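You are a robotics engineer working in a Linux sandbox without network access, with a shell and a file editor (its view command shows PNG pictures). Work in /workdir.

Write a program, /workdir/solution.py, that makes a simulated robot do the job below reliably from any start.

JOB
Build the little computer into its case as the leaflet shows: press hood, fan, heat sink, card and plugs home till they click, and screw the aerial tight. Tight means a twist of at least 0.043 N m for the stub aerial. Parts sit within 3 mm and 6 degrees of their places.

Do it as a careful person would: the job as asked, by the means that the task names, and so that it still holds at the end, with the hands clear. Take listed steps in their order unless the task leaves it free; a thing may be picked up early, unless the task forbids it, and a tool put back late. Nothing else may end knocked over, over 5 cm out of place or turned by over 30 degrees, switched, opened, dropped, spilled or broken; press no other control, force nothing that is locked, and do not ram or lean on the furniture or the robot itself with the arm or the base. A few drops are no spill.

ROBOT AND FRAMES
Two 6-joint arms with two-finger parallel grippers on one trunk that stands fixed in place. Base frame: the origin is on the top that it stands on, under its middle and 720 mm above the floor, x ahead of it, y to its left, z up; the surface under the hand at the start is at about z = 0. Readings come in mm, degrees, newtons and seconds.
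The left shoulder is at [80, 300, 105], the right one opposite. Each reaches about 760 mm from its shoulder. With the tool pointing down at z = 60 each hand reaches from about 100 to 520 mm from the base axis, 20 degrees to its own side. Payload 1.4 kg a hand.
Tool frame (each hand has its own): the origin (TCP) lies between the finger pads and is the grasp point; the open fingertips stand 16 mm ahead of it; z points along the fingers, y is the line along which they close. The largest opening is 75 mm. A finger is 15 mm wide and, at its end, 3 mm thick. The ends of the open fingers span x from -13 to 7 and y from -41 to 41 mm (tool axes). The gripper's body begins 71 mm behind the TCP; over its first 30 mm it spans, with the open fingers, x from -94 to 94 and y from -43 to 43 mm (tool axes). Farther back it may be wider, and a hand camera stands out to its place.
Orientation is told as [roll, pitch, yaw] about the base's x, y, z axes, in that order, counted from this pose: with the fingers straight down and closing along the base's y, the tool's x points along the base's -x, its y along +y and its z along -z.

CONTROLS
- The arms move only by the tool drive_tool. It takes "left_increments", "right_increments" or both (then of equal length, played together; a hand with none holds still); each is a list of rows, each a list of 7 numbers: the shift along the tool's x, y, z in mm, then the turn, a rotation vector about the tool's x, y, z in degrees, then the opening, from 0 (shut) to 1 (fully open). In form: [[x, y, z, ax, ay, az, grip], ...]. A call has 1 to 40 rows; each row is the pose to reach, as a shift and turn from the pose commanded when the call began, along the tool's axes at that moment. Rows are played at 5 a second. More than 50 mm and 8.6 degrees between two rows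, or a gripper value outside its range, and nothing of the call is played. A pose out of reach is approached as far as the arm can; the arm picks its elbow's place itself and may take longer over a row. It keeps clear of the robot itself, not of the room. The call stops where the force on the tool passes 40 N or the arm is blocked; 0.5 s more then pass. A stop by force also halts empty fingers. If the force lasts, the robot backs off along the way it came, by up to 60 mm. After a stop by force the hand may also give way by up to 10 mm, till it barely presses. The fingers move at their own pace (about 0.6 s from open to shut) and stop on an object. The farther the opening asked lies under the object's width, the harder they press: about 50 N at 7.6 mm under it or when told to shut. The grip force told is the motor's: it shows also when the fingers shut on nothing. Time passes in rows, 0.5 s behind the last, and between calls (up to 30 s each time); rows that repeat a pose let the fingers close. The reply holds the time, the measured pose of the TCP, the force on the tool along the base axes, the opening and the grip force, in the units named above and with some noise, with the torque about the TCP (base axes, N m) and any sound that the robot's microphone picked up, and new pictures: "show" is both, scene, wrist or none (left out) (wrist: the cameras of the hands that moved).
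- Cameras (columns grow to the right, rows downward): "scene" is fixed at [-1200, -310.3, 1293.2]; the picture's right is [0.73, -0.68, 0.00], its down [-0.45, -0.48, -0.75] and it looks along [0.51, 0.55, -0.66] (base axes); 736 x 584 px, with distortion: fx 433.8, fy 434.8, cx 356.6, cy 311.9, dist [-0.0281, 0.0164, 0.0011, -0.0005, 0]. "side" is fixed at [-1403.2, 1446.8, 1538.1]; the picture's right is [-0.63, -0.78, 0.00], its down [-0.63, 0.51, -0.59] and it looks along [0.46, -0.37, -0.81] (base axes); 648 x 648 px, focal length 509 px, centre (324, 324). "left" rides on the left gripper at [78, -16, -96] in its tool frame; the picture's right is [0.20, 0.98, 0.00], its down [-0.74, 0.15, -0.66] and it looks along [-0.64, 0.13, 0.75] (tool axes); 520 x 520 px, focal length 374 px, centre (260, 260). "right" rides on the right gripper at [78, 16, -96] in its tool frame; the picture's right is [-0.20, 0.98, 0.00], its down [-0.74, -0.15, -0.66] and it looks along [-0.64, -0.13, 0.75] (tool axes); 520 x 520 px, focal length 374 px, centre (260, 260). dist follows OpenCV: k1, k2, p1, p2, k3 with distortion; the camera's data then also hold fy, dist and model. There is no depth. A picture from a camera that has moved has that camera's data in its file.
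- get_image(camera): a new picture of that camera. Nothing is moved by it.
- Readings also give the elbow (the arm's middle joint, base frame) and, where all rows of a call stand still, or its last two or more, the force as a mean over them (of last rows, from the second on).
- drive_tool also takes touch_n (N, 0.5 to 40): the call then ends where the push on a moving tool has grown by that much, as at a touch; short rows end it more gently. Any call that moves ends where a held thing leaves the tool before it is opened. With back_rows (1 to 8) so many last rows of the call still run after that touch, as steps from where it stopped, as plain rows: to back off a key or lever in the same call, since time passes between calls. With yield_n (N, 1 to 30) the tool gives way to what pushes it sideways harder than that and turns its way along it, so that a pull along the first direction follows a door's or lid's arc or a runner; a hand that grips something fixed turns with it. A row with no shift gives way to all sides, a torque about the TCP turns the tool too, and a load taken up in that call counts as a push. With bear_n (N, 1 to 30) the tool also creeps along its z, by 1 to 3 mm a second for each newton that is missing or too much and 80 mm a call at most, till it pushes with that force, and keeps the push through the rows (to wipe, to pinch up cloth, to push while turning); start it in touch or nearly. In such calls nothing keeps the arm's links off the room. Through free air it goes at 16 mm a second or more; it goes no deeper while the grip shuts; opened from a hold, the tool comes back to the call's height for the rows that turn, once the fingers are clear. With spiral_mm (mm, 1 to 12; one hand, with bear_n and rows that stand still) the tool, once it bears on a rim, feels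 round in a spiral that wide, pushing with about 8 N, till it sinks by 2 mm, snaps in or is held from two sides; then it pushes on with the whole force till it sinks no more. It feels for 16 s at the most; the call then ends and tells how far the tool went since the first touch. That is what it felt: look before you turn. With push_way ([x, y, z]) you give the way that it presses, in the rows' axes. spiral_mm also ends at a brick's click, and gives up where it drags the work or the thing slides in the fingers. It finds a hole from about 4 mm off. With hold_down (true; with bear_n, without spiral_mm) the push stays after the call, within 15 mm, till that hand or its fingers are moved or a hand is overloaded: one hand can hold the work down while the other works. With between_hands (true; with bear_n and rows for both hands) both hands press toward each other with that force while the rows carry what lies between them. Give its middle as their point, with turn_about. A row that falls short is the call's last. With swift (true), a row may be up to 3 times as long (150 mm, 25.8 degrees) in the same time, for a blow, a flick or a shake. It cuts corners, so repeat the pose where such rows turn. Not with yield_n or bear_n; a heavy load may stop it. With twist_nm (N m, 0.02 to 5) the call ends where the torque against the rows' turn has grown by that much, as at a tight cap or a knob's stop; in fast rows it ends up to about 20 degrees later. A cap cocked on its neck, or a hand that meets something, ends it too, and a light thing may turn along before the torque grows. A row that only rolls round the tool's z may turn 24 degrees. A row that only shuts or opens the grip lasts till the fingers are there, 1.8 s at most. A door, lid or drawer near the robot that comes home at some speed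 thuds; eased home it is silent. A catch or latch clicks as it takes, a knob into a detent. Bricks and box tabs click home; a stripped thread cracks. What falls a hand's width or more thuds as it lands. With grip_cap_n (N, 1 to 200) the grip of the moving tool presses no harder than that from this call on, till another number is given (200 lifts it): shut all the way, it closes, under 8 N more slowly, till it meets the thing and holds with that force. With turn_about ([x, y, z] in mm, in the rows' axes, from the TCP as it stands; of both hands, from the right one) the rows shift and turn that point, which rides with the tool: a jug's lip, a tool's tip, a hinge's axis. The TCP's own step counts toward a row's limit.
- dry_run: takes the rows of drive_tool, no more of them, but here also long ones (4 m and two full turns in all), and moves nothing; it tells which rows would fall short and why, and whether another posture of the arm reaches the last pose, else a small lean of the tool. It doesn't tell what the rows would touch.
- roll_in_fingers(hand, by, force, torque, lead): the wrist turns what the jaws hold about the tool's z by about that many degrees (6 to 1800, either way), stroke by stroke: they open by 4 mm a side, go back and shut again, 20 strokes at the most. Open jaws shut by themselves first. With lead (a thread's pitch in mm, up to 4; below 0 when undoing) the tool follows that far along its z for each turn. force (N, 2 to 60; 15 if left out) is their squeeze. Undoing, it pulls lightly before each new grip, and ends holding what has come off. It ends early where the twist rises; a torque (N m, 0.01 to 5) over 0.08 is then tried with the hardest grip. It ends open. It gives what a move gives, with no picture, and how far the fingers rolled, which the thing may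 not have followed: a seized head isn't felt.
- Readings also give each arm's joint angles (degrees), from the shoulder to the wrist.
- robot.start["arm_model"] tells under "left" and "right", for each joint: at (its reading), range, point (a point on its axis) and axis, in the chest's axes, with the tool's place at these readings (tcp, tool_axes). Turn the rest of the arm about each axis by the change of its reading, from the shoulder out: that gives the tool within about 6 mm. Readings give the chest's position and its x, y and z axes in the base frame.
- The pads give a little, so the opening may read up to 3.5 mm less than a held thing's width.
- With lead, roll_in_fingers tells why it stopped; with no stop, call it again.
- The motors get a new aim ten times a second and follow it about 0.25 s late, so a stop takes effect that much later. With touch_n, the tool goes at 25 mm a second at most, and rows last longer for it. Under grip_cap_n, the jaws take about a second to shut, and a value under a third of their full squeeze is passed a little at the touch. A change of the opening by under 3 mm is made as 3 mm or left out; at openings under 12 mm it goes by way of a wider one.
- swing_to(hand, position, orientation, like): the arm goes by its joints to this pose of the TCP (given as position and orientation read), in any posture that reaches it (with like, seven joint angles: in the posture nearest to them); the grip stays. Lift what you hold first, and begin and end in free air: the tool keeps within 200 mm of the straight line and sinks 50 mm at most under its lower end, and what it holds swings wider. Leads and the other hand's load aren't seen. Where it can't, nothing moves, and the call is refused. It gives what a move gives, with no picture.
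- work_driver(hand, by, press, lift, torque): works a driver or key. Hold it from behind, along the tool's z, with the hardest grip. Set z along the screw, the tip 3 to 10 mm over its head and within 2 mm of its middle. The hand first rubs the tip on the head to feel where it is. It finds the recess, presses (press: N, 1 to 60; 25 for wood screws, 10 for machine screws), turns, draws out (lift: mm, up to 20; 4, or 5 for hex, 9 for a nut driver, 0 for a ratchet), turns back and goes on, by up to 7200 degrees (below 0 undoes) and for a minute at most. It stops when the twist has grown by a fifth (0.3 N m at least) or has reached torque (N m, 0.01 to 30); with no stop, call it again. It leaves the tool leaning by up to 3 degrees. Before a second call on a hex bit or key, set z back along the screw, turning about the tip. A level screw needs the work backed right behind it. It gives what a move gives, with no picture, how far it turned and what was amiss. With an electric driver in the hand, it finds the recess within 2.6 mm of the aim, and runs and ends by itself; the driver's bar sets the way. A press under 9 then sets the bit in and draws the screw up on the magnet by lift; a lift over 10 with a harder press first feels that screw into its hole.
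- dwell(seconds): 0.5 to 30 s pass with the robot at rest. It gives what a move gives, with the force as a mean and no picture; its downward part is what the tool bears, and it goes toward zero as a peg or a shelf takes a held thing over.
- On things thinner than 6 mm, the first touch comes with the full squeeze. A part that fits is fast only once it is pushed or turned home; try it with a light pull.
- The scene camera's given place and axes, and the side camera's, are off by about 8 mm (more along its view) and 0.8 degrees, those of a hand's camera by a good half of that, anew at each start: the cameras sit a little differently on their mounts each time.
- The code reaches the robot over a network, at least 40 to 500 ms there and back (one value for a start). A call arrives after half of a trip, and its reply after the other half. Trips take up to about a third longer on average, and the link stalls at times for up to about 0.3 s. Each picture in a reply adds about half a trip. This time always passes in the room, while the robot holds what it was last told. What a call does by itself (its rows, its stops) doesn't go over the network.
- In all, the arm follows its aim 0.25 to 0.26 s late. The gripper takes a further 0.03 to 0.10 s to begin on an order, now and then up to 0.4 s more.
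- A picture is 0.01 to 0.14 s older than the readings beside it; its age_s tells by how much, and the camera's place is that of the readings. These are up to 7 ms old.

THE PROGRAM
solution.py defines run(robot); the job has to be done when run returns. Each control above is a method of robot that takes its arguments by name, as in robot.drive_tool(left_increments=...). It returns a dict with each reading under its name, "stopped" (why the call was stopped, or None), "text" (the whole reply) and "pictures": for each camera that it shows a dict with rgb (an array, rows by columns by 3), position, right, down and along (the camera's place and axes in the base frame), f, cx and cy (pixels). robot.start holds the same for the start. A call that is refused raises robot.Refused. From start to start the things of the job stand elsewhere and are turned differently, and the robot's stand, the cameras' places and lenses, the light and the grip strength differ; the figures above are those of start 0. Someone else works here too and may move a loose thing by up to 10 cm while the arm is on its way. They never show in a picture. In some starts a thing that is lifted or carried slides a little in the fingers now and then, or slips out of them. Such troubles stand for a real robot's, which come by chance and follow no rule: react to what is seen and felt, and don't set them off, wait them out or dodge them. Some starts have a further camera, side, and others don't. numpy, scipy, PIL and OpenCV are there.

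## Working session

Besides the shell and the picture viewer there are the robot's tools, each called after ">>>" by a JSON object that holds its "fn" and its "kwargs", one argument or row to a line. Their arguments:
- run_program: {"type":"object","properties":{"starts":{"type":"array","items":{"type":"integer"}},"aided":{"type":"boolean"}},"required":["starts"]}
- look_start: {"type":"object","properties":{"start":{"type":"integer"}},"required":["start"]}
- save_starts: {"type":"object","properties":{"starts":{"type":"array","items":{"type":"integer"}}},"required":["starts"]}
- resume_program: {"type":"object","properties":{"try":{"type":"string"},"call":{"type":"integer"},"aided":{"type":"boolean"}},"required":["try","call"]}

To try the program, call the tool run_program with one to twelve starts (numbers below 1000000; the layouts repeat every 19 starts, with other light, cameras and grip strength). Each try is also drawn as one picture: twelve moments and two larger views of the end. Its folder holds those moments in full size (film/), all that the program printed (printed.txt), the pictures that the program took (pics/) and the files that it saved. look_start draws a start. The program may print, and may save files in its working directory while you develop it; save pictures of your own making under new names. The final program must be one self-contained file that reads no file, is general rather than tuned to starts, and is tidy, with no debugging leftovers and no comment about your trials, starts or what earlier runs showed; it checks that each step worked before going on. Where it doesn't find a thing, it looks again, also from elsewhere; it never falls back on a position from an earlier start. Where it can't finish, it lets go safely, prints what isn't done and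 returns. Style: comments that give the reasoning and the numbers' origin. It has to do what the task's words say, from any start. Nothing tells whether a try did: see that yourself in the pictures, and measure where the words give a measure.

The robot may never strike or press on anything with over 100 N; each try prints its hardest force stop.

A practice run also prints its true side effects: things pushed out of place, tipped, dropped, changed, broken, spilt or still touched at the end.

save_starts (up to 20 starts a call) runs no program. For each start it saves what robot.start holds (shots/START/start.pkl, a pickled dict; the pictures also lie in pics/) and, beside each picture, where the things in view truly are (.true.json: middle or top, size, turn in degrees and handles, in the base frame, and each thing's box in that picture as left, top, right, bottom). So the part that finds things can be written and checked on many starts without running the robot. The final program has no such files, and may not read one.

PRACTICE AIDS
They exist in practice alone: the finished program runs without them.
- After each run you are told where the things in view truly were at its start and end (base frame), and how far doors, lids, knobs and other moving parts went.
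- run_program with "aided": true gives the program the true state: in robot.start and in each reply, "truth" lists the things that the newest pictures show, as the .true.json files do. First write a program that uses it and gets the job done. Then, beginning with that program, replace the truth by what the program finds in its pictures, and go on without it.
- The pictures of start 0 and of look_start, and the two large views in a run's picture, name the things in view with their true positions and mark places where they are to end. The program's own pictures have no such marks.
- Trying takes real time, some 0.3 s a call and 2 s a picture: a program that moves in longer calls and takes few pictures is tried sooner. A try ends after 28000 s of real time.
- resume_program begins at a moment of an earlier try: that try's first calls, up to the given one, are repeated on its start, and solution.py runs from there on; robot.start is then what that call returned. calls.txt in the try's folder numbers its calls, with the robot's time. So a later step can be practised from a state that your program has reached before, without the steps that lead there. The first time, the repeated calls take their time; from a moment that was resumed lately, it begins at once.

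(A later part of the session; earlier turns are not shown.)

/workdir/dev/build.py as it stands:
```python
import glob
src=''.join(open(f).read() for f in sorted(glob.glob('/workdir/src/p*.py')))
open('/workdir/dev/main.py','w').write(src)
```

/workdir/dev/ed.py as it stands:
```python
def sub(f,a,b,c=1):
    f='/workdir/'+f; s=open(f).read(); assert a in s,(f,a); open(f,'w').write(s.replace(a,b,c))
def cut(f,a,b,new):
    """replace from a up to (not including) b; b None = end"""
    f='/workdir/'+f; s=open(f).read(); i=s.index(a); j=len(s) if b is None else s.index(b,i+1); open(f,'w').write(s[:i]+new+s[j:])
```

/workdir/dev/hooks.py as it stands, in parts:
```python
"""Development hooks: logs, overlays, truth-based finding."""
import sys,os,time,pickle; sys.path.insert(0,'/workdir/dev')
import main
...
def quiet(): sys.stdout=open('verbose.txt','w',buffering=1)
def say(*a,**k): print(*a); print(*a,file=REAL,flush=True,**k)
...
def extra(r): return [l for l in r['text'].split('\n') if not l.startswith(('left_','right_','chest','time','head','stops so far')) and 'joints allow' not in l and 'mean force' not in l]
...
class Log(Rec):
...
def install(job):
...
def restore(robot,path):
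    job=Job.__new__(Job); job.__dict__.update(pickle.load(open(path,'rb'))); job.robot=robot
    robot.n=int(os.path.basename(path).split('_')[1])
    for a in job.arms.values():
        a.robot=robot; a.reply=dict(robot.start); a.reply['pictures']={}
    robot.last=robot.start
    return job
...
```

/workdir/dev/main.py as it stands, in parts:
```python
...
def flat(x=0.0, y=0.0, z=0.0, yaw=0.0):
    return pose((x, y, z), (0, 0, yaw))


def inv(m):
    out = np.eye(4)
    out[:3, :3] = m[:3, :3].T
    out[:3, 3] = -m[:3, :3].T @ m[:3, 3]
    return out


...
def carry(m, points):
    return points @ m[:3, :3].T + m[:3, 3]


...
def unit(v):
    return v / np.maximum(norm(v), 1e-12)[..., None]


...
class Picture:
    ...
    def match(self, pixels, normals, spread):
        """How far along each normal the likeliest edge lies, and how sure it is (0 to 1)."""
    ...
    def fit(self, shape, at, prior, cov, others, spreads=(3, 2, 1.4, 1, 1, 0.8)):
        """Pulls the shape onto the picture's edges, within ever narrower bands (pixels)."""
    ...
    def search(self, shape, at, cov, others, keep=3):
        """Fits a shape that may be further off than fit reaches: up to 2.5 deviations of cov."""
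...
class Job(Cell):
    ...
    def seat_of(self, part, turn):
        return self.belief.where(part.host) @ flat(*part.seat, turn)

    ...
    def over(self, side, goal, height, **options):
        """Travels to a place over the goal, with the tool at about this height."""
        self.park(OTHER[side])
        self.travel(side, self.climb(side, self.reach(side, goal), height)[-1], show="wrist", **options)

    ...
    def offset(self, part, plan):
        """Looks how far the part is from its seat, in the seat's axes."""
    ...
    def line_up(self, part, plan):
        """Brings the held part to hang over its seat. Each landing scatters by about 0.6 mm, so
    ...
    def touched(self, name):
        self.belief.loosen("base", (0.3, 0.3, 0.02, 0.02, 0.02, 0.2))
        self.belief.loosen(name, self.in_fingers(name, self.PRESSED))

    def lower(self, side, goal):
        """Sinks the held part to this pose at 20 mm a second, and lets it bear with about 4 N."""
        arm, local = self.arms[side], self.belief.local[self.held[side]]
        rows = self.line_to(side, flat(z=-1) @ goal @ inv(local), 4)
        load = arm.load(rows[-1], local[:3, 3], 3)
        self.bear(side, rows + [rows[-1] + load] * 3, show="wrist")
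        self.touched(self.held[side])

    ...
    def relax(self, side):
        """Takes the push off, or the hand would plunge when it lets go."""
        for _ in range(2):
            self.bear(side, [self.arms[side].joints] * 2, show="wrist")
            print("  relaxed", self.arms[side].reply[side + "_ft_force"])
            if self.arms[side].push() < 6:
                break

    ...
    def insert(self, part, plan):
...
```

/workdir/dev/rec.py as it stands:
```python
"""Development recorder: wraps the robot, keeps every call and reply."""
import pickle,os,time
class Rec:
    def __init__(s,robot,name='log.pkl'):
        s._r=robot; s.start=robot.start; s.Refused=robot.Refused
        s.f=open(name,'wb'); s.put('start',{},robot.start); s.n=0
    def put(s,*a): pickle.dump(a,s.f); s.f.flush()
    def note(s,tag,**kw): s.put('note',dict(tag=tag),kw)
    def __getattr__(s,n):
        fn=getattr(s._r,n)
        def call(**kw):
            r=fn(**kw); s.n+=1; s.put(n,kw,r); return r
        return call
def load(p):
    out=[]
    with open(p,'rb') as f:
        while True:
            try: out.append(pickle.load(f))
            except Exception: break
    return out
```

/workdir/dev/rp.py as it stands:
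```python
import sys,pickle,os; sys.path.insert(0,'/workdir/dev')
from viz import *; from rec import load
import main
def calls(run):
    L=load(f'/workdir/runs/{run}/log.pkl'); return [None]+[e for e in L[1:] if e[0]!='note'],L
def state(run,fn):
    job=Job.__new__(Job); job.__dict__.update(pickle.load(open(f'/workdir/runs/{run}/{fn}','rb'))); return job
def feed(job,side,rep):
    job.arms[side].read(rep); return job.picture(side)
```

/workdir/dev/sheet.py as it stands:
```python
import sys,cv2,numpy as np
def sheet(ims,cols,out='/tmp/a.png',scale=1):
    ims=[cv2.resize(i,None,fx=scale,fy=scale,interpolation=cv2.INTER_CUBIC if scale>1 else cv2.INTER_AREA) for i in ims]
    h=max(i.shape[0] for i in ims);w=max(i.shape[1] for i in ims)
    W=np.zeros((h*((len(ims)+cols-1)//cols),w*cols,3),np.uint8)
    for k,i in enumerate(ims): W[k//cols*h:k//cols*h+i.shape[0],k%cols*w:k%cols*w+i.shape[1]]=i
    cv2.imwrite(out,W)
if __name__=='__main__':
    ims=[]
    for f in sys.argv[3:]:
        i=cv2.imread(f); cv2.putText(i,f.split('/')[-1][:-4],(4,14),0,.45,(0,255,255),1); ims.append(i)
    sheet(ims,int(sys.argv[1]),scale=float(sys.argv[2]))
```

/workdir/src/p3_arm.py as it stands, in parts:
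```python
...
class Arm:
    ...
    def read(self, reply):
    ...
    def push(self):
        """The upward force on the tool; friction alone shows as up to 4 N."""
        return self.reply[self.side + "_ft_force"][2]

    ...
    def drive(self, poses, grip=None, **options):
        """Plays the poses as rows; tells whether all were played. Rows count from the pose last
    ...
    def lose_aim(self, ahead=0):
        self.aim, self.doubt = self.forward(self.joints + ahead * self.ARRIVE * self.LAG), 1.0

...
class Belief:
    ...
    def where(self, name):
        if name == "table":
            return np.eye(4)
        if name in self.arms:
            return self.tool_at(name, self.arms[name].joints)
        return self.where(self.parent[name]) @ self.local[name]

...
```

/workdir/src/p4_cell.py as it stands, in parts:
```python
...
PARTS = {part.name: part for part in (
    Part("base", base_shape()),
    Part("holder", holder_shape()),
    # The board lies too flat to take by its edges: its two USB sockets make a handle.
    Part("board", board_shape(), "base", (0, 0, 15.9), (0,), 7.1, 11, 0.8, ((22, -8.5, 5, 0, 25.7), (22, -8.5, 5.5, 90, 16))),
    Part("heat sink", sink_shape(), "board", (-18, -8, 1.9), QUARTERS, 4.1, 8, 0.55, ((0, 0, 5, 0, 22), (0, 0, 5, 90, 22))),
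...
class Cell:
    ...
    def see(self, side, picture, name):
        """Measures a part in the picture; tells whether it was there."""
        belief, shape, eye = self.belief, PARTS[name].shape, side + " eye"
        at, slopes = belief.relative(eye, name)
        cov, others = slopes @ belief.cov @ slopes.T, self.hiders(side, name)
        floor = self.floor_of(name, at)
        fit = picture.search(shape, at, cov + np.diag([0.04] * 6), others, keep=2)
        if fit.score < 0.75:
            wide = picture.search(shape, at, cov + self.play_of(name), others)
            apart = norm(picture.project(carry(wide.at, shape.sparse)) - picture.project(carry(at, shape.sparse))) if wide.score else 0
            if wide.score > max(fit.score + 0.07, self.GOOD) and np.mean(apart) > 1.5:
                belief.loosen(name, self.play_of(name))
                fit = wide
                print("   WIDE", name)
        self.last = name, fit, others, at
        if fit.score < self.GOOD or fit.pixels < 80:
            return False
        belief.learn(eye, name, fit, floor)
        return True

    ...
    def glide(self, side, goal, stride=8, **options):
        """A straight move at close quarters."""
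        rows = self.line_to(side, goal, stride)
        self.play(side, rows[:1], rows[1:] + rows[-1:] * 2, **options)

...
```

View /tmp/a.png

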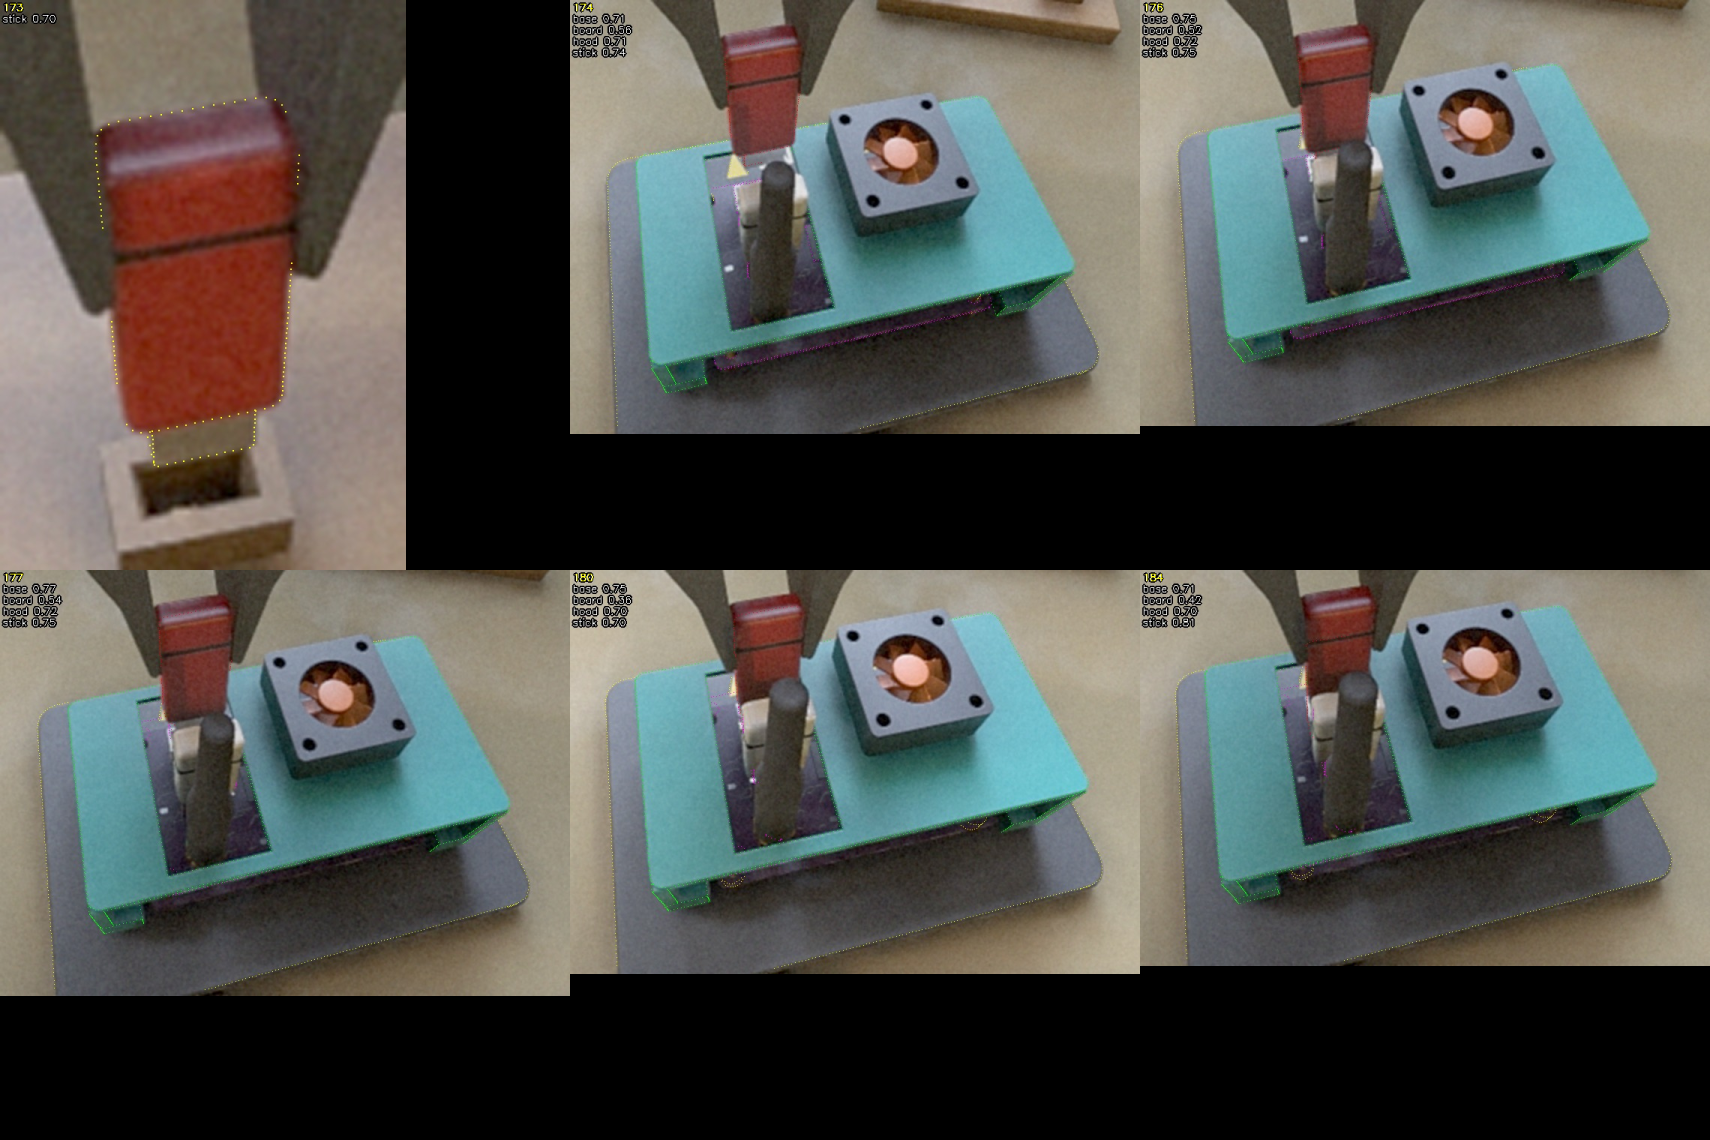

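```bash
cd /workdir; ls runs/015_start19/state* runs/015_start21/state* runs/015_start28/state* | tr '\n' ' '
python - <<'E'
import sys; sys.path.insert(0,'/workdir/dev')
from ed import *
sub('src/p4_cell.py',"        if fit.score < 0.75:\n","        if fit.score < 0.75 and (name == \"base\" or name not in self.seated):\n")
E
cd dev; python build.py; cd ..
cat > solution.py <<'E'
import sys,glob; sys.path.insert(0,'/workdir/dev')
from hooks import *
def run(robot):
    quiet(); t=robot.start['time_s']; robot=Log(robot)
    src={192.0:('015_start21/state_081_fan_picked.pkl','fan'),198.7:('015_start28/state_074_fan_picked.pkl','fan')}
    key=min(src,key=lambda k:abs(k-t))
    path,name=src[key] if abs(key-t)<3 else (glob.glob('/workdir/runs/015_start19/state*aeri_picked.pkl')[0][14:],'aerial')
    job=restore(robot,'/workdir/runs/'+path); install(job); B=job.belief
    part=PARTS[name]; plan=job.plan; side=plan.side; arm=job.arms[side]
    goal=job.seat_of(part,plan.turn)@inv(B.local[name]); job.over(side,goal,max(100,goal[2,3]+part.hover+20))
    rng=np.random.default_rng(1)
    for i in range(7):
        job.line_up(part,plan)
        off=rng.normal(0,.8,2) if i else np.zeros(2)
        job.lower(side,job.seat_of(part,plan.turn)@flat(*off,0)); e=job.offset(part,plan); say(i,'low',e.round(1),end=' ')
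        if e[2]>part.lead-3.5:
            t0=arm.reply['time_s']
            arm.drive([arm.aim]*2,bear_n=8,spiral_mm=3,show='wrist'); txt=extra(arm.reply); job.touched(name)
            e=job.offset(part,plan); say('-> spiral',e.round(1),round(arm.reply['time_s']-t0,1),arm.push(),end=' ')
            arm.lose_aim(); job.relax(side); e=job.offset(part,plan)
        say('')
        if arm.clicks>job.__dict__.setdefault('c0',arm.clicks): say('clicked'); break
        job.glide(side,flat(z=part.hover+2-e[2])@B.where(side),show='wrist')
E
```

```text
runs/015_start19/state_010_survey.pkl runs/015_start19/state_016_boar_picked.pkl runs/015_start19/state_023_boar_done.pkl runs/015_start19/state_028_heat_picked.pkl runs/015_start19/state_036_heat_done.pkl runs/015_start19/state_042_card_picked.pkl runs/015_start19/state_050_card_done.pkl runs/015_start19/state_055_hood_picked.pkl runs/015_start19/state_065_hood_done.pkl runs/015_start19/state_071_fan_picked.pkl runs/015_start19/state_079_fan_done.pkl runs/015_start19/state_085_aeri_picked.pkl runs/015_start21/state_010_survey.pkl runs/015_start21/state_016_boar_picked.pkl runs/015_start21/state_026_boar_done.pkl runs/015_start21/state_031_heat_picked.pkl runs/015_start21/state_041_heat_done.pkl runs/015_start21/state_047_card_picked.pkl runs/015_start21/state_057_card_done.pkl runs/015_start21/state_063_hood_picked.pkl runs/015_start21/state_074_hood_done.pkl runs/015_start21/state_081_fan_picked.pkl runs/015_start28/state_010_survey.pkl runs/015_start28/state_016_boar_picked.pkl runs/015_start28/state_023_boar_done.pkl runs/015_start28/state_030_heat_picked.pkl runs/015_start28/state_039_heat_done.pkl runs/015_start28/state_044_card_picked.pkl runs/015_start28/state_054_card_done.pkl runs/015_start28/state_060_hood_picked.pkl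 runs/015_start28/state_069_hood_done.pkl runs/015_start28/state_074_fan_picked.pkl 
```

>>> {"fn": "resume_program", "kwargs": {
  "try": "015_start21",
  "call": 81,
  "aided": true
}}

```text
start 21: the program ran to its end; ended at 355 s after 60 calls; force stops 0; side effects: pc fan is still touched; picture: runs/016_start21/film.png
truly, at the start (base frame, mm): case base middle [305.0, 17.0, 12.0], turned -1.0 degrees; computer board middle [170.0, 184.0, 9.0], turned -71.0 degrees; heat sink middle [117.0, 58.0, 9.0], turned -34.0 degrees; servo card middle [350.0, -176.0, 13.0], turned 155.0 degrees; case hood middle [450.0, 308.0, 22.0], turned 88.0 degrees; cooling fan middle [216.0, -222.0, 8.0], turned -62.0 degrees; stub aerial middle [255.0, -139.0, 58.0], turned -85.0 degrees; trackball receiver middle [215.0, -141.0, 37.0], turned -85.0 degrees; memory stick middle [210.0, -85.0, 41.0], turned -85.0 degrees; trackball ball middle [347.0, -312.0, 25.0], turned -2.0 degrees; small dish middle [347.0, -312.0, 11.0], turned -104.0 degrees; small dish middle [232.0, 395.0, 11.0], turned -90.0 degrees; wrist rest middle [307.0, 480.0, 12.0], turned 0.0 degrees; plug holder middle [233.0, -111.0, 11.0], turned -85.0 degrees; key cap middle [347.0, 570.0, 8.0], turned -90.0 degrees; key switch middle [287.0, 585.0, 11.0], turned -90.0 degrees
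truly, at the end (base frame, mm): case base middle [305.0, 17.0, 12.0], turned -1.0 degrees; computer board middle [305.0, 17.0, 25.0], turned -1.0 degrees; heat sink middle [287.0, 9.0, 27.0], turned -1.0 degrees; case hood middle [305.0, 17.0, 32.0], turned -1.0 degrees; cooling fan middle [287.0, 9.0, 68.0], turned 89.0 degrees; stub aerial middle [255.0, -139.0, 58.0], turned -85.0 degrees; trackball receiver middle [215.0, -141.0, 37.0], turned -85.0 degrees; memory stick middle [210.0, -85.0, 41.0], turned -85.0 degrees; plug holder middle [233.0, -111.0, 11.0], turned -85.0 degrees; small dish middle [232.0, 395.0, 11.0], turned -90.0 degrees; wrist rest middle [307.0, 480.0, 12.0], turned 0.0 degrees; key switch middle [287.0, 585.0, 11.0], turned -90.0 degrees; key cap middle [347.0, 570.0, 8.0], turned -90.0 degrees; switch board middle [222.0, 595.0, 7.0], turned -90.0 degrees; leaflet middle [589.0, 7.0, 118.0], turned -96.0 degrees; key switch middle [287.0, 640.0, 11.0], turned -90.0 degrees
0 low [-0.7  0.1  4.8 -0.1 -0.  -0.1] -> spiral [-0.8  0.1  5.  -0.6 -0.   0.3] 17.1 13.2 
1 low [ 0.4 -0.4  0.2 -0.2 -0.   0. ] 
2 low [-2.   1.1  5.1 -0.1  0.   0. ] -> spiral [-1.7  0.9  4.8 -0.6 -0.3  0.3] 17.1 12.6 
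3 low [ 0.3 -0.1  0.4 -0.1 -0.  -0. ] 
4 low [-0.7  0.7  5.  -0.4 -0.3 -0.1] -> spiral [-0.7  0.7  5.  -0.7 -0.4  0. ] 17.0 13.3 
5 low [ 0.3 -0.5  0.5  0.1 -0.1  0. ] 
6 low [ 0.3 -0.3  0.4 -0.1 -0.2 -0.1]
```

```bash
cd /workdir/runs/015_start19; sed -n '/PART aerial/,$p' verbose.txt | grep -v 'see .* \(base\|hood\|board\)' | cut -c1-150 | head -50; ls ov | tail -22 | tr '\n' ' '
```

```text
PART aerial [('right', 10.8, 0, 14.0), ('right', 10.8, 30, 14.0), ('right', 10.8, 300, 14.0), ('right', 10.8, 60, 14.0)] 3.1
   see 81 holder 0.61 px 921 innov [-1.94  1.71 -0.94  0.35  0.28  0.19] own [ 0.02  0.02 -0.01  0.01  0.    0.02] 0.19s 
   see 81 aerial 0.70 px 320 innov [-0.27  1.39 -1.01 -0.63 -0.23  1.08] own [ 0.02  0.71  0.05 -0.64 -0.24  0.  ] 0.07s 
  hover [ 10.23  -0.87 -17.19   1.07   0.78   0.07] [ 0.66 -0.12  0.41  0.56  0.24 -0.48]
   see 82 holder 0.67 px 678 innov [ 1.    0.48 -0.27  0.13 -0.39 -0.12] own [ 0.01  0.   -0.01  0.   -0.02 -0.01] 0.15s 
   see 82 aerial 0.72 px 353 innov [-0.08  0.45 -0.83 -0.03 -0.09  1.36] own [ 0.06  0.05 -0.04  0.02 -0.06  0.  ] 0.06s 
  hover [-1.22 -0.79 -2.    0.62 -0.17 -0.48] [ 0.27 -0.02 -0.44  0.22  0.85 -0.16]
   see 83 holder 0.57 px 1386 innov [-0.43  1.08  0.35 -0.08 -0.04 -0.08] own [ 0.    0.01 -0.01  0.    0.01 -0.  ] 0.24s 
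   see 83 aerial 0.76 px 475 innov [ 0.08  0.63 -0.13  0.24  0.16 -0.71] own [ 0.04  0.15  0.01  0.08  0.05 -0.  ] 0.02s 
  down [ 0.96  1.46  0.5  -0.31  0.05 -0.39] [-0.12 -0.2   0.2  -0.18 -0.39  0.08] [-0.5, 0.4, 2.8]
   see 84 aerial 0.65 px 425 innov [-2.11 -0.78  0.13  0.46  1.21 -0.81] own [-1.93 -0.63 -0.04  0.22  0.88 -0.06] 0.13s 
   see 85 aerial 0.63 px 459 innov [ 0.18 -1.01  0.21 -0.52 -0.04 -0.46] own [ 0.02 -0.3  -0.03 -0.21 -0.01 -0.05] 0.11s 
  lifted 9.7 [-0.8   0.86  0.79  0.31  0.65 -0.66] [ 0.02 -0.04  0.31 -0.24  0.1   0.02]
STATE 85 aeri_picked t 252.2 cpu 31.1
   see 86 aerial 0.66 px 455 innov [ 0.11 -0.37 -0.34 -0.48 -0.18  0.54] own [ 0.05 -0.18 -0.06 -0.19 -0.07 -0.02] 0.08s 
  offset aerial [-2.2  -0.92 55.42  0.69  0.91  0.54] [] [ 0.38 -0.76  0.06  0.06  0.1  -0.15] [2.6, 1.2, 2.6] 256.1
   see 87 aerial 0.65 px 455 innov [-0.01  0.07 -0.24 -0.34 -0.18  0.61] own [ 0.02 -0.05 -0.02 -0.13 -0.06  0.01] 0.08s 
  offset aerial [ 1.86  1.   38.66  0.11  0.03 -0.06] [] [-0.17 -0.45  0.4  -0.23 -0.   -0.03] [0.2, 0.3, 2.1] 258.9
   see 88 aerial 0.64 px 455 innov [ 0.03  0.08 -0.36 -0.18 -0.17 -0.07] own [ 0.02 -0.04 -0.04 -0.08 -0.05  0.01] 0.09s 
  offset aerial [ 0.15  1.98 28.01 -0.07  0.1   0.04] ['board'] [-0.19  0.23 -0.55  0.29 -0.11 -0.23] [1.1, -0.2, 2.1] 261.7
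   see 89 aerial 0.64 px 453 innov [-0.01  0.19 -0.41 -0.12 -0.14 -0.17] own [ 0.01 -0.02 -0.05 -0.06 -0.04  0.01] 0.08s 
  offset aerial [ 0.04  0.49 25.92 -0.07 -0.18  0.06] ['board'] [ 0.03  0.18 -0.09 -0.04  0.17  0.01] [1.3, 0.6, 2.3] 264.5
   see 90 aerial 0.61 px 452 innov [ 0.05  0.2  -0.14  0.09 -0.13 -0.43] own [ 0.06 -0.02 -0.02 -0.04 -0.08  0.  ] 0.08s 
  offset aerial [ 3.   -2.41  6.56 -0.22 -0.29  0.09] ['board'] [ 0.03  0.18 -0.09 -0.04  0.17  0.01] [3.4, 3.6, 9.0] 268.1
RETRY aerial
   see 91 aerial 0.64 px 454 innov [ 0.03  0.12 -0.43  0.07 -0.08  0.36] own [ 0.03 -0.01 -0.14  0.01 -0.03 -0.  ] 0.08s 
  offset aerial [ 2.5  -2.06 27.14 -0.21 -0.29  0.08] [] [-0.06 -0.    0.34 -0.34 -0.11 -0.06] [-6.0, -6.1, -4.1] 270.7
   see 92 aerial 0.64 px 457 innov [ 0.01  0.16 -0.32  0.17 -0.03  0.04] own [ 0.    0.03 -0.09  0.04 -0.   -0.  ] 0.08s 
  offset aerial [ 1.26 -0.22 26.89 -0.05 -0.12  0.18] ['board'] [-0.04 -0.11  0.15 -0.    0.01 -0.24] [1.1, -0.4, 1.2] 273.6
   see 93 aerial 0.65 px 453 innov [-0.06  0.34 -0.36  0.12 -0.04 -0.34] own [ 0.    0.03 -0.05  0.   -0.01  0.  ] 0.09s 
  offset aerial [ 0.35  0.69 27.2   0.2  -0.09 -0.31] ['board'] [ 0.05 -0.08  0.11 -0.08  0.27  0.34] [1.2, -0.6, 2.7] 276.4
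   see 94 aerial 0.66 px 460 innov [ 0.01  0.12 -0.33  0.19 -0.    0.11] own [-0.    0.03 -0.07  0.04  0.01 -0.  ] 0.08s 
  offset aerial [-0.41  0.03 27.73  0.07  0.12  0.06] ['board'] [ 0.03 -0.06 -0.01  0.05 -0.02  0.01] [1.1, 0.1, 3.1] 279.2
   see 95 aerial 0.61 px 450 innov [-0.15  0.6  -0.13  0.46  0.08 -0.31] own [-0.11  0.31  0.02  0.29  0.1  -0.  ] 0.09s 
  offset aerial [ 1.19 -1.53  5.93 -0.05 -0.06  0.1 ] ['board'] [ 0.03 -0.06 -0.01  0.05 -0.02  0.01] [2.5, 1.3, 13.3] 283.1
RETRY aerial
   see 96 aerial 0.65 px 462 innov [ 0.01  0.1  -0.66 -0.02 -0.06  0.42] own [ 0.04 -0.07 -0.2  -0.06 -0.04  0.  ] 0.08s 
  offset aerial [ 0.7  -1.   26.53  0.    0.05  0.1 ] ['board'] [-0.1  -0.14  0.6  -0.66 -0.06 -0.11] [-5.5, -5.5, -3.5] 285.8
   see 97 aerial 0.64 px 465 innov [ 0.12 -0.12 -0.03  0.09 -0.03  0.23] own [ 0.01  0.01 -0.05  0.05  0.   -0.  ] 0.08s 
  offset aerial [ 1.66 -0.39 26.35 -0.47 -0.33  0.04] ['board'] [-0.1   0.46 -0.61  0.72 -0.13 -0.17] [0.1, -0.2, 1.8] 288.6
   see 98 aerial 0.64 px 463 innov [ 0.01 -0.03 -0.22 -0.13 -0.06  0.72] own [ 0.01 -0.03 -0.03 -0.04 -0.02  0.  ] 0.08s 
  offset aerial [ 0.39  0.03 25.37 -0.22 -0.01 -0.05] ['board'] [-0.05  0.06  0.24 -0.26 -0.14 -0.01] [1.3, 0.8, 2.6] 291.4
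   see 99 aerial 0.64 px 454 innov [ 0.04 -0.04  0.36 -0.04 -0.05  0.14] own [-0.01  0.04  0.2   0.02 -0.   -0.  ] 0.09s 
  offset aerial [ 0.83 -0.54  6.14  0.13  0.31 -0.02] ['board'] [-0.05  0.06  0.24 -0.26 -0.14 -0.01] [2.5, 2.5, 7.8] 295.0
RETRY aerial
   see 100 aerial 0.66 px 460 innov [-0.04  0.08 -0.51 -0.01 -0.   -0.07] own [ 0.02 -0.05 -0.16 -0.06 -0.02  0.  ] 0.07s 
  offset aerial [ 0.24 -0.12 28.12  0.14  0.41 -0.04] ['board'] [-0.04 -0.03  0.15 -0.22 -0.08 -0.04] [-6.3, -5.8, -3.1] 297.7
   see 101 aerial 0.63 px 462 innov [ 0.27 -0.8   0.08 -0.72 -0.26  0.31] own [ 0.22 -0.51 -0.03 -0.49 -0.22  0.  ] 0.09s 
  offset aerial [ 1.65 -2.06  5.59 -0.79 -0.25 -0.01] ['board'] [-0.04 -0.03  0.15 -0.22 -0.08 -0.04] [2.6, 2.0, 11.6] 301.5
RETRY aerial
079.jpg 081.jpg 082.jpg 083.jpg 084.jpg 085.jpg 086.jpg 087.jpg 088.jpg 089.jpg 090.jpg 091.jpg 092.jpg 093.jpg 094.jpg 095.jpg 096.jpg 097.jpg 098.jpg 099.jpg 100.jpg 101.jpg 
```

```bash
cd /workdir/runs/015_start19; python ../../dev/sheet.py 3 0.75 ov/{083,085,089,090,095,099}.jpg
```

```text
(no output)
```

View /tmp/a.png

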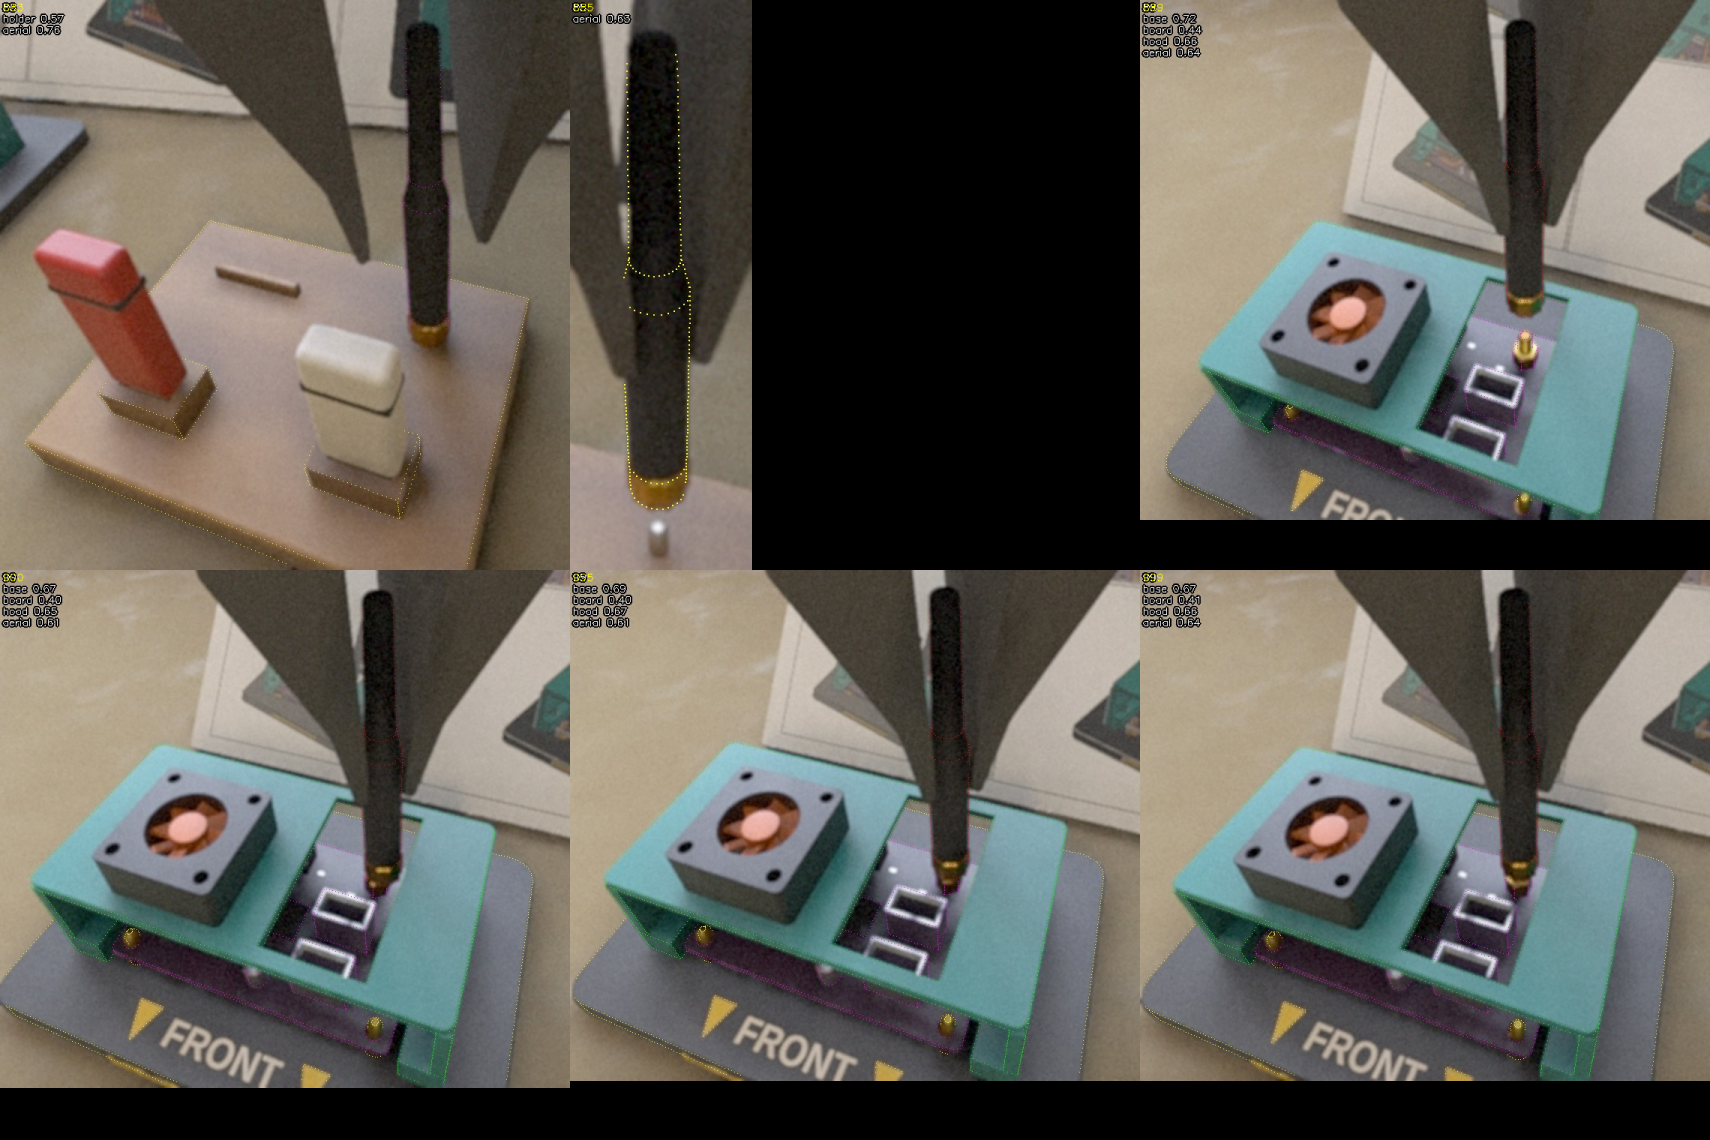

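```bash
cd /workdir/dev; cat > /tmp/d1.py <<'E'
from rp import *
import re,glob
for run in sorted(glob.glob('/workdir/runs/015_start*'))+['/workdir/runs/016_start21']:
    run=os.path.basename(run)
    txt=open(f'/workdir/runs/{run}/verbose.txt').read().split('\n')
    C,L=calls(run)
    first=0
    if run.startswith('016'): first=81
    job=state('015'+run[3:],sorted(os.path.basename(f) for f in glob.glob(f'/workdir/runs/015{run[3:]}/state*'))[-1])
    n=0; prev=None
    for l in txt:
        m=re.match(r'   see (\d+)',l)
        if m: n=int(m[1])
        m=re.match(r'  offset ([a-z ]+) \[(.*?)\]',l)
        if m:
            e=np.array(m[2].split(),float); name=m[1]
            if prev and prev[0]==n-1 and prev[1]==name and abs(prev[2][2]-PARTS[name].hover)<2.6 and e[2]<PARTS[name].lead+1:
                a,b=C[n-1-first],C[n-first]; side='left' if 'left_increments' in b[1] else 'right'; arm=job.arms[side]
                arm.read(a[2]); qa,ta=arm.joints,arm.tool; arm.read(b[2]); qb,tb=arm.joints,arm.tool
                if e[2]>PARTS[name].lead-2.7 and name!='card' or 1:
                    seat=job.belief.where('base')[:3,:3]
                    W=[x for x in L if x[0]=='note' and x[1]=='fit'] 
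                    pa,pb=carry(ta,np.array([0,0,20.])),carry(tb,np.array([0,0,20.]))
                    if name=='aerial': pa,pb=carry(ta,np.array([0,0,57.])),carry(tb,np.array([0,0,57.]))
                    r=unit(pa[:2]-arm.points[0,:2]); t=np.array([-r[1],r[0]])
                    d=pb-pa
                    turn=float(re.search(r'\w (?:[\d.]+) (\d+) \[',[x for x in txt if x.startswith(name+' ')][0])[1]) if [x for x in txt if x.startswith(name+' ')] else job.plan.turn
                    v=seat@flat(yaw=turn)[:3,:3]@(e-prev[2])[:3]
                    if e[2]>PARTS[name].lead-2.7 and not(name=='card' and e[2]<4): print(run[-2:],f'{name:9s}',n,'read r,t,z',np.r_[d[:2]@r,d[:2]@t,d[2]].round(1),'seen',np.r_[v[:2]@r,v[:2]@t,v[2]].round(1),'dq',(qb-qa).round(1),'F',b[2][side+'_ft_force'][2])
            prev=(n,name,e)
E
python /tmp/d1.py 2>&1 | tail -40 || true; head -20 rec.py
```

```text
Traceback (most recent call last):
  File "/tmp/d1.py", line 1, in <module>
    from rp import *
ModuleNotFoundError: No module named 'rp'
"""Development recorder: wraps the robot, keeps every call and reply."""
import pickle,os,time
class Rec:
    def __init__(s,robot,name='log.pkl'):
        s._r=robot; s.start=robot.start; s.Refused=robot.Refused
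        s.f=open(name,'wb'); s.put('start',{},robot.start); s.n=0
    def put(s,*a): pickle.dump(a,s.f); s.f.flush()
    def note(s,tag,**kw): s.put('note',dict(tag=tag),kw)
    def __getattr__(s,n):
        fn=getattr(s._r,n)
        def call(**kw):
            r=fn(**kw); s.n+=1; s.put(n,kw,r); return r
        return call
def load(p):
    out=[]
    with open(p,'rb') as f:
        while True:
            try: out.append(pickle.load(f))
            except Exception: break
    return out
```

```bash
cd /workdir/dev; export PYTHONPATH=/workdir/dev; python /tmp/d1.py 2>&1 | tail -40
```

```text
Traceback (most recent call last):
  File "/tmp/d1.py", line 1, in <module>
    from rp import *
  File "/workdir/dev/rp.py", line 2, in <module>
    from viz import *; from rec import load
    ^^^^^^^^^^^^^^^^^
  File "/workdir/dev/viz.py", line 2, in <module>
    from main import *
  File "/workdir/dev/main.py", line 13, in <module>
    import cv2
ModuleNotFoundError: No module named 'cv2'
```

```bash
cd /workdir/dev; echo $PYTHONPATH; cp /tmp/d1.py ./_t.py; python _t.py 2>&1 | tail -40
```

```text
19 aerial    90 read r,t,z [ -4.1  -0.  -19.3] seen [ -4.2   0.1 -19.3] dq [-0.  -1.5  6.7 -5.2 -0.  -0. ] F 9.0
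19 aerial    95 read r,t,z [ -2.2   0.1 -22.3] seen [ -2.3   0.1 -21.8] dq [-0.1 -0.3  5.5 -4.8 -0.1 -0. ] F 13.3
19 aerial    99 read r,t,z [ -1.1   0.  -19.5] seen [ -0.8   0.2 -19.2] dq [ 0.  -1.2  6.4 -5.6  0.  -0. ] F 7.8
19 aerial    101 read r,t,z [ -1.5  -0.  -23.3] seen [ -2.5   0.5 -22.5] dq [ 0.   0.1  5.1 -4.6  0.   0. ] F 11.6
21 board     20 read r,t,z [-3.   0.5 -4.4] seen [-3.1  0.7 -4.3] dq [-0.3 -0.1  1.2 -0.7 -0.4 -0.3] F 3.6
21 fan       89 read r,t,z [-0.9 -0.5 -6. ] seen [-0.9 -0.5 -5.5] dq [ 0.1  0.2  1.1 -1.   0.3  0. ] F 12.5
21 fan       92 read r,t,z [-1.  -0.5 -5.5] seen [-0.9 -0.5 -5.1] dq [-0.  -0.3  1.7 -1.5  0.   0.1] F 8.9
21 fan       97 read r,t,z [-0.6 -0.2 -5. ] seen [-0.6 -0.6 -4.7] dq [ 0.  -0.1  1.3 -1.3  0.1  0. ] F 8.0
21 fan       105 read r,t,z [-0.3 -0.3 -4.8] seen [-0.2 -0.5 -4.5] dq [ 0.  -0.1  1.2 -1.2  0.1  0. ] F 8.9
23 card      52 read r,t,z [-2.7  1.1 -4.9] seen [-2.6  1.3 -5. ] dq [-0.3  0.4  0.6 -0.1 -0.2  0.1] F 0.2
23 fan       83 read r,t,z [ 0.9  2.2 -4.2] seen [ 0.7  1.4 -4. ] dq [-0.1 -0.7  1.8 -2.   0.5 -0. ] F 8.5
23 receiver  161 read r,t,z [ 0.8  0.8 -9.6] seen [ 0.9 -0.8 -9.1] dq [ 0.9  0.3  2.2 -2.6  1.1  0.1] F 14.4
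28 fan       78 read r,t,z [-0.6  1.1 -5.4] seen [-0.6  0.7 -5.2] dq [-0.1  0.4  0.8 -0.8  0.2 -0.1] F 11.8
28 fan       82 read r,t,z [-1.2 -0.4 -5.5] seen [-1.   0.1 -5.2] dq [ 0.   0.3  0.9 -0.8 -0.2 -0.1] F 11.1
28 fan       84 read r,t,z [-1.6  0.1 -6.3] seen [-2.1  0.  -6. ] dq [-0.1  0.2  1.2 -1.1 -0.1  0.2] F 12.4
28 fan       88 read r,t,z [-1.3 -0.1 -5.5] seen [-1.1  0.1 -5.1] dq [ 0.   0.1  1.2 -1.1  0.   0.1] F 12.2
21 fan       89 read r,t,z [-1.7 -0.2 -6.8] seen [-1.4 -0.3 -6. ] dq [-0.   0.1  1.5 -1.2 -0.  -0. ] F 10.7
21 fan       105 read r,t,z [-1.1  1.  -6. ] seen [-1.8  0.  -5.8] dq [ 0.1 -0.6  2.2 -2.  -0.2  0.1] F 8.8
21 fan       120 read r,t,z [-0.4  1.3 -4.7] seen [-0.9  0.1 -4.2] dq [ 0.1 -0.7  2.  -1.9 -0.2  0. ] F 9.5
```

>>> {"fn": "resume_program", "kwargs": {
  "try": "015_start21",
  "call": 81
}}

```text
start 21: the program ran to its end; ended at 291 s after 48 calls; force stops 0; side effects: pc fan is still touched; picture: runs/017_start21/film.png
truly, at the start (base frame, mm): case base middle [305.0, 17.0, 12.0], turned -1.0 degrees; computer board middle [170.0, 184.0, 9.0], turned -71.0 degrees; heat sink middle [117.0, 58.0, 9.0], turned -34.0 degrees; servo card middle [350.0, -176.0, 13.0], turned 155.0 degrees; case hood middle [450.0, 308.0, 22.0], turned 88.0 degrees; cooling fan middle [216.0, -222.0, 8.0], turned -62.0 degrees; stub aerial middle [255.0, -139.0, 58.0], turned -85.0 degrees; trackball receiver middle [215.0, -141.0, 37.0], turned -85.0 degrees; memory stick middle [210.0, -85.0, 41.0], turned -85.0 degrees; trackball ball middle [347.0, -312.0, 25.0], turned -2.0 degrees; small dish middle [347.0, -312.0, 11.0], turned -104.0 degrees; small dish middle [232.0, 395.0, 11.0], turned -90.0 degrees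; wrist rest middle [307.0, 480.0, 12.0], turned 0.0 degrees; plug holder middle [233.0, -111.0, 11.0], turned -85.0 degrees; key cap middle [347.0, 570.0, 8.0], turned -90.0 degrees; key switch middle [287.0, 585.0, 11.0], turned -90.0 degrees
truly, at the end (base frame, mm): case base middle [305.0, 17.0, 12.0], turned -1.0 degrees; computer board middle [305.0, 17.0, 25.0], turned -1.0 degrees; heat sink middle [287.0, 9.0, 27.0], turned -1.0 degrees; case hood middle [305.0, 17.0, 32.0], turned -1.0 degrees; cooling fan middle [286.0, 8.0, 66.0], turned 89.0 degrees; stub aerial middle [255.0, -139.0, 58.0], turned -85.0 degrees; trackball receiver middle [215.0, -141.0, 37.0], turned -85.0 degrees; memory stick middle [210.0, -85.0, 41.0], turned -85.0 degrees; plug holder middle [233.0, -111.0, 11.0], turned -85.0 degrees; small dish middle [232.0, 395.0, 11.0], turned -90.0 degrees; wrist rest middle [307.0, 480.0, 12.0], turned 0.0 degrees; key switch middle [287.0, 585.0, 11.0], turned -90.0 degrees; key cap middle [347.0, 570.0, 8.0], turned -90.0 degrees; switch board middle [222.0, 595.0, 7.0], turned -90.0 degrees; leaflet middle [589.0, 7.0, 118.0], turned -96.0 degrees; key switch middle [287.0, 640.0, 11.0], turned -90.0 degrees
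0 3 pred [0.3 0. ] 7.9 got [ 0.4 -0.3  1.7 -0.   0.3  0. ] 1.0 [ 0.1  1.   0.  -0.2  0.2  0.3]
1 1 pred [ 0.1 -0.4] 10.9 got [ 0.4 -0.4  0.3 -0.   0.4 -0.2] 4.5 [ 0.2  1.5  0.3 -0.6  0.3  0.3]
2 2 pred [-0.  -0.4] 9.7 got [ 0.4 -0.3  0.8 -0.1  0.5 -0.1] 1.9 [ 0.2  1.4  0.  -0.2  0.3  0.3]
3 2 pred [-0.   0.1] 10.4 got [ 0.3 -0.2  0.3 -0.3  0.6 -0.1] 4.8 [ 0.2  1.5  0.3 -0.5  0.5  0.3]
4 4 pred [-0.5 -0.4] 9.2 got [ 0.3 -0.3  0.4 -0.1  0.5 -0.2] 3.3 [ 0.2  1.3  0.3 -0.5  0.3  0.3]
5 1 pred [0.2 0.5] 9.7 got [ 0.4  0.1  0.5 -0.1  0.3 -0. ] 2.7 [-0.   1.1  0.5 -0.7  0.1  0.1]
6 4 pred [ 0.4 -0.5] 10.2 got [ 0.3 -0.3  0.5 -0.   0.4 -0.2] 2.0 [ 0.2  1.2  0.5 -0.6  0.2  0.2]
7 2 pred [0.3 0.2] 10.1 got [ 0.3 -0.1  0.3  0.   0.5 -0.2] 3.4 [ 0.1  1.5  0.2 -0.3  0.2  0.1]
8 4 pred [ 0.3 -0.1] 9.5 got [ 0.3 -0.1  0.4 -0.2  0.4 -0.2] 3.4 [ 0.2  1.3  0.3 -0.4  0.4  0.3]
9 4 pred [0.3 0.6] 9.8 got [ 0.3  0.   0.4  0.1  0.5 -0.1] 3.6 [-0.   1.4  0.3 -0.4  0.   0.1]
```

>>> {"fn": "resume_program", "kwargs": {
  "try": "015_start19",
  "call": 85
}}

```text
start 19: the program ran to its end; ended at 373 s after 47 calls; force stops 0; side effects: pc aerial is still touched; picture: runs/018_start19/film.png
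truly, at the start (base frame, mm): case base middle [347.0, 18.0, 12.0], turned -91.0 degrees; computer board middle [77.0, 140.0, 9.0], turned 129.0 degrees; heat sink middle [415.0, 247.0, 9.0], turned -121.0 degrees; servo card middle [214.0, 29.0, 13.0], turned 20.0 degrees; case hood middle [297.0, 203.0, 22.0], turned 93.0 degrees; cooling fan middle [159.0, -54.0, 8.0], turned -70.0 degrees; stub aerial middle [311.0, -218.0, 58.0], turned -99.0 degrees; trackball receiver middle [272.0, -209.0, 37.0], turned -99.0 degrees; memory stick middle [281.0, -154.0, 41.0], turned -99.0 degrees; wrist rest middle [307.0, 430.0, 12.0], turned 0.0 degrees; plug holder middle [296.0, -185.0, 11.0], turned -99.0 degrees; small dish middle [232.0, 345.0, 11.0], turned -90.0 degrees; trackball ball middle [221.0, -330.0, 25.0], turned 10.0 degrees; small dish middle [221.0, -330.0, 11.0], turned -92.0 degrees; leaflet middle [533.0, -109.0, 118.0], turned -90.0 degrees; key cap middle [347.0, 520.0, 8.0], turned -90.0 degrees
truly, at the end (base frame, mm): case base middle [347.0, 18.0, 12.0], turned -91.0 degrees; computer board middle [346.0, 17.0, 25.0], turned -91.0 degrees; heat sink middle [338.0, 35.0, 27.0], turned -91.0 degrees; servo card middle [365.0, 31.0, 31.0], turned -92.0 degrees; case hood middle [347.0, 18.0, 32.0], turned -91.0 degrees; cooling fan middle [339.0, 36.0, 56.0], turned -1.0 degrees; stub aerial middle [363.0, -9.0, 83.0], turned -91.0 degrees; trackball receiver middle [272.0, -207.0, 37.0], turned -98.0 degrees; memory stick middle [280.0, -152.0, 41.0], turned -98.0 degrees; small dish middle [232.0, 345.0, 11.0], turned -90.0 degrees; wrist rest middle [307.0, 430.0, 12.0], turned 0.0 degrees; leaflet middle [533.0, -109.0, 118.0], turned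 -90.0 degrees; plug holder middle [296.0, -182.0, 11.0], turned -98.0 degrees; key cap middle [347.0, 520.0, 8.0], turned -90.0 degrees; switch board middle [222.0, 545.0, 7.0], turned -90.0 degrees; key switch middle [287.0, 590.0, 11.0], turned -90.0 degrees
0 5 pred [0.1 0. ] 10.0 got [-0.3  1.   2.7 -0.2 -0.4 -0.1] 1.8 [ 0.1  1.1 -0.  -0.3  0.1  0.2]
1 1 pred [ 0.1 -0.3] 13.5 got [-0.   0.7  1.1 -0.5 -0.6 -0.1] 2.2 [ 0.   1.5  0.3 -0.6  0.2  0.1]
2 2 pred [-0.1  0.1] 11.5 got [-0.   1.6  1.2  0.7  0.1 -0. ] 1.4 [ 0.1  1.2  0.5 -0.6  0.3  0.2]
3 3 pred [0.4 0.1] 11.0 got [ 0.3  1.6  1.3 -0.1 -0.4 -0.1] 1.9 [ 0.1  1.3  0.2 -0.5  0.4  0. ]
4 3 pred [-0.  -0.4] 11.4 got [ 0.2 -0.4  5.9 -0.3 -0.3 -0.1] 5.5 [ 0.1  0.5  0.5 -0.4  0.2  0. ]
5 3 pred [-0.4  0. ] 10.8 got [ 0.1  1.8  1.4  0.6 -0.2 -0.1] 2.8 [ 0.   1.2  0.3 -0.5  0.4 -0. ]
6 1 pred [ 0.1 -0.5] 13.2 got [ 0.4  0.1  5.5 -0.1 -0.3 -0.1] 4.4 [ 0.   0.6  0.8 -0.7  0.2  0.2]
7 3 pred [0.3 0.3] 11.2 got [ 0.2  1.9  1.4  0.4 -0.3  0. ] 0.8 [ 0.1  1.5 -0.1 -0.2  0.4 -0. ]
8 2 pred [ 0.4 -0.3] 12.3 got [ 0.4  1.1  0.7 -0.6 -0.9 -0.2] 4.4 [ 0.1  1.3  0.5 -0.9  0.4  0. ]
9 3 pred [0.2 0.7] 11.6 got [ 0.3  1.1  0.7 -0.  -0.4 -0.1] 2.7 [ 0.   1.4  0.1 -0.4  0.1 -0. ]
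```

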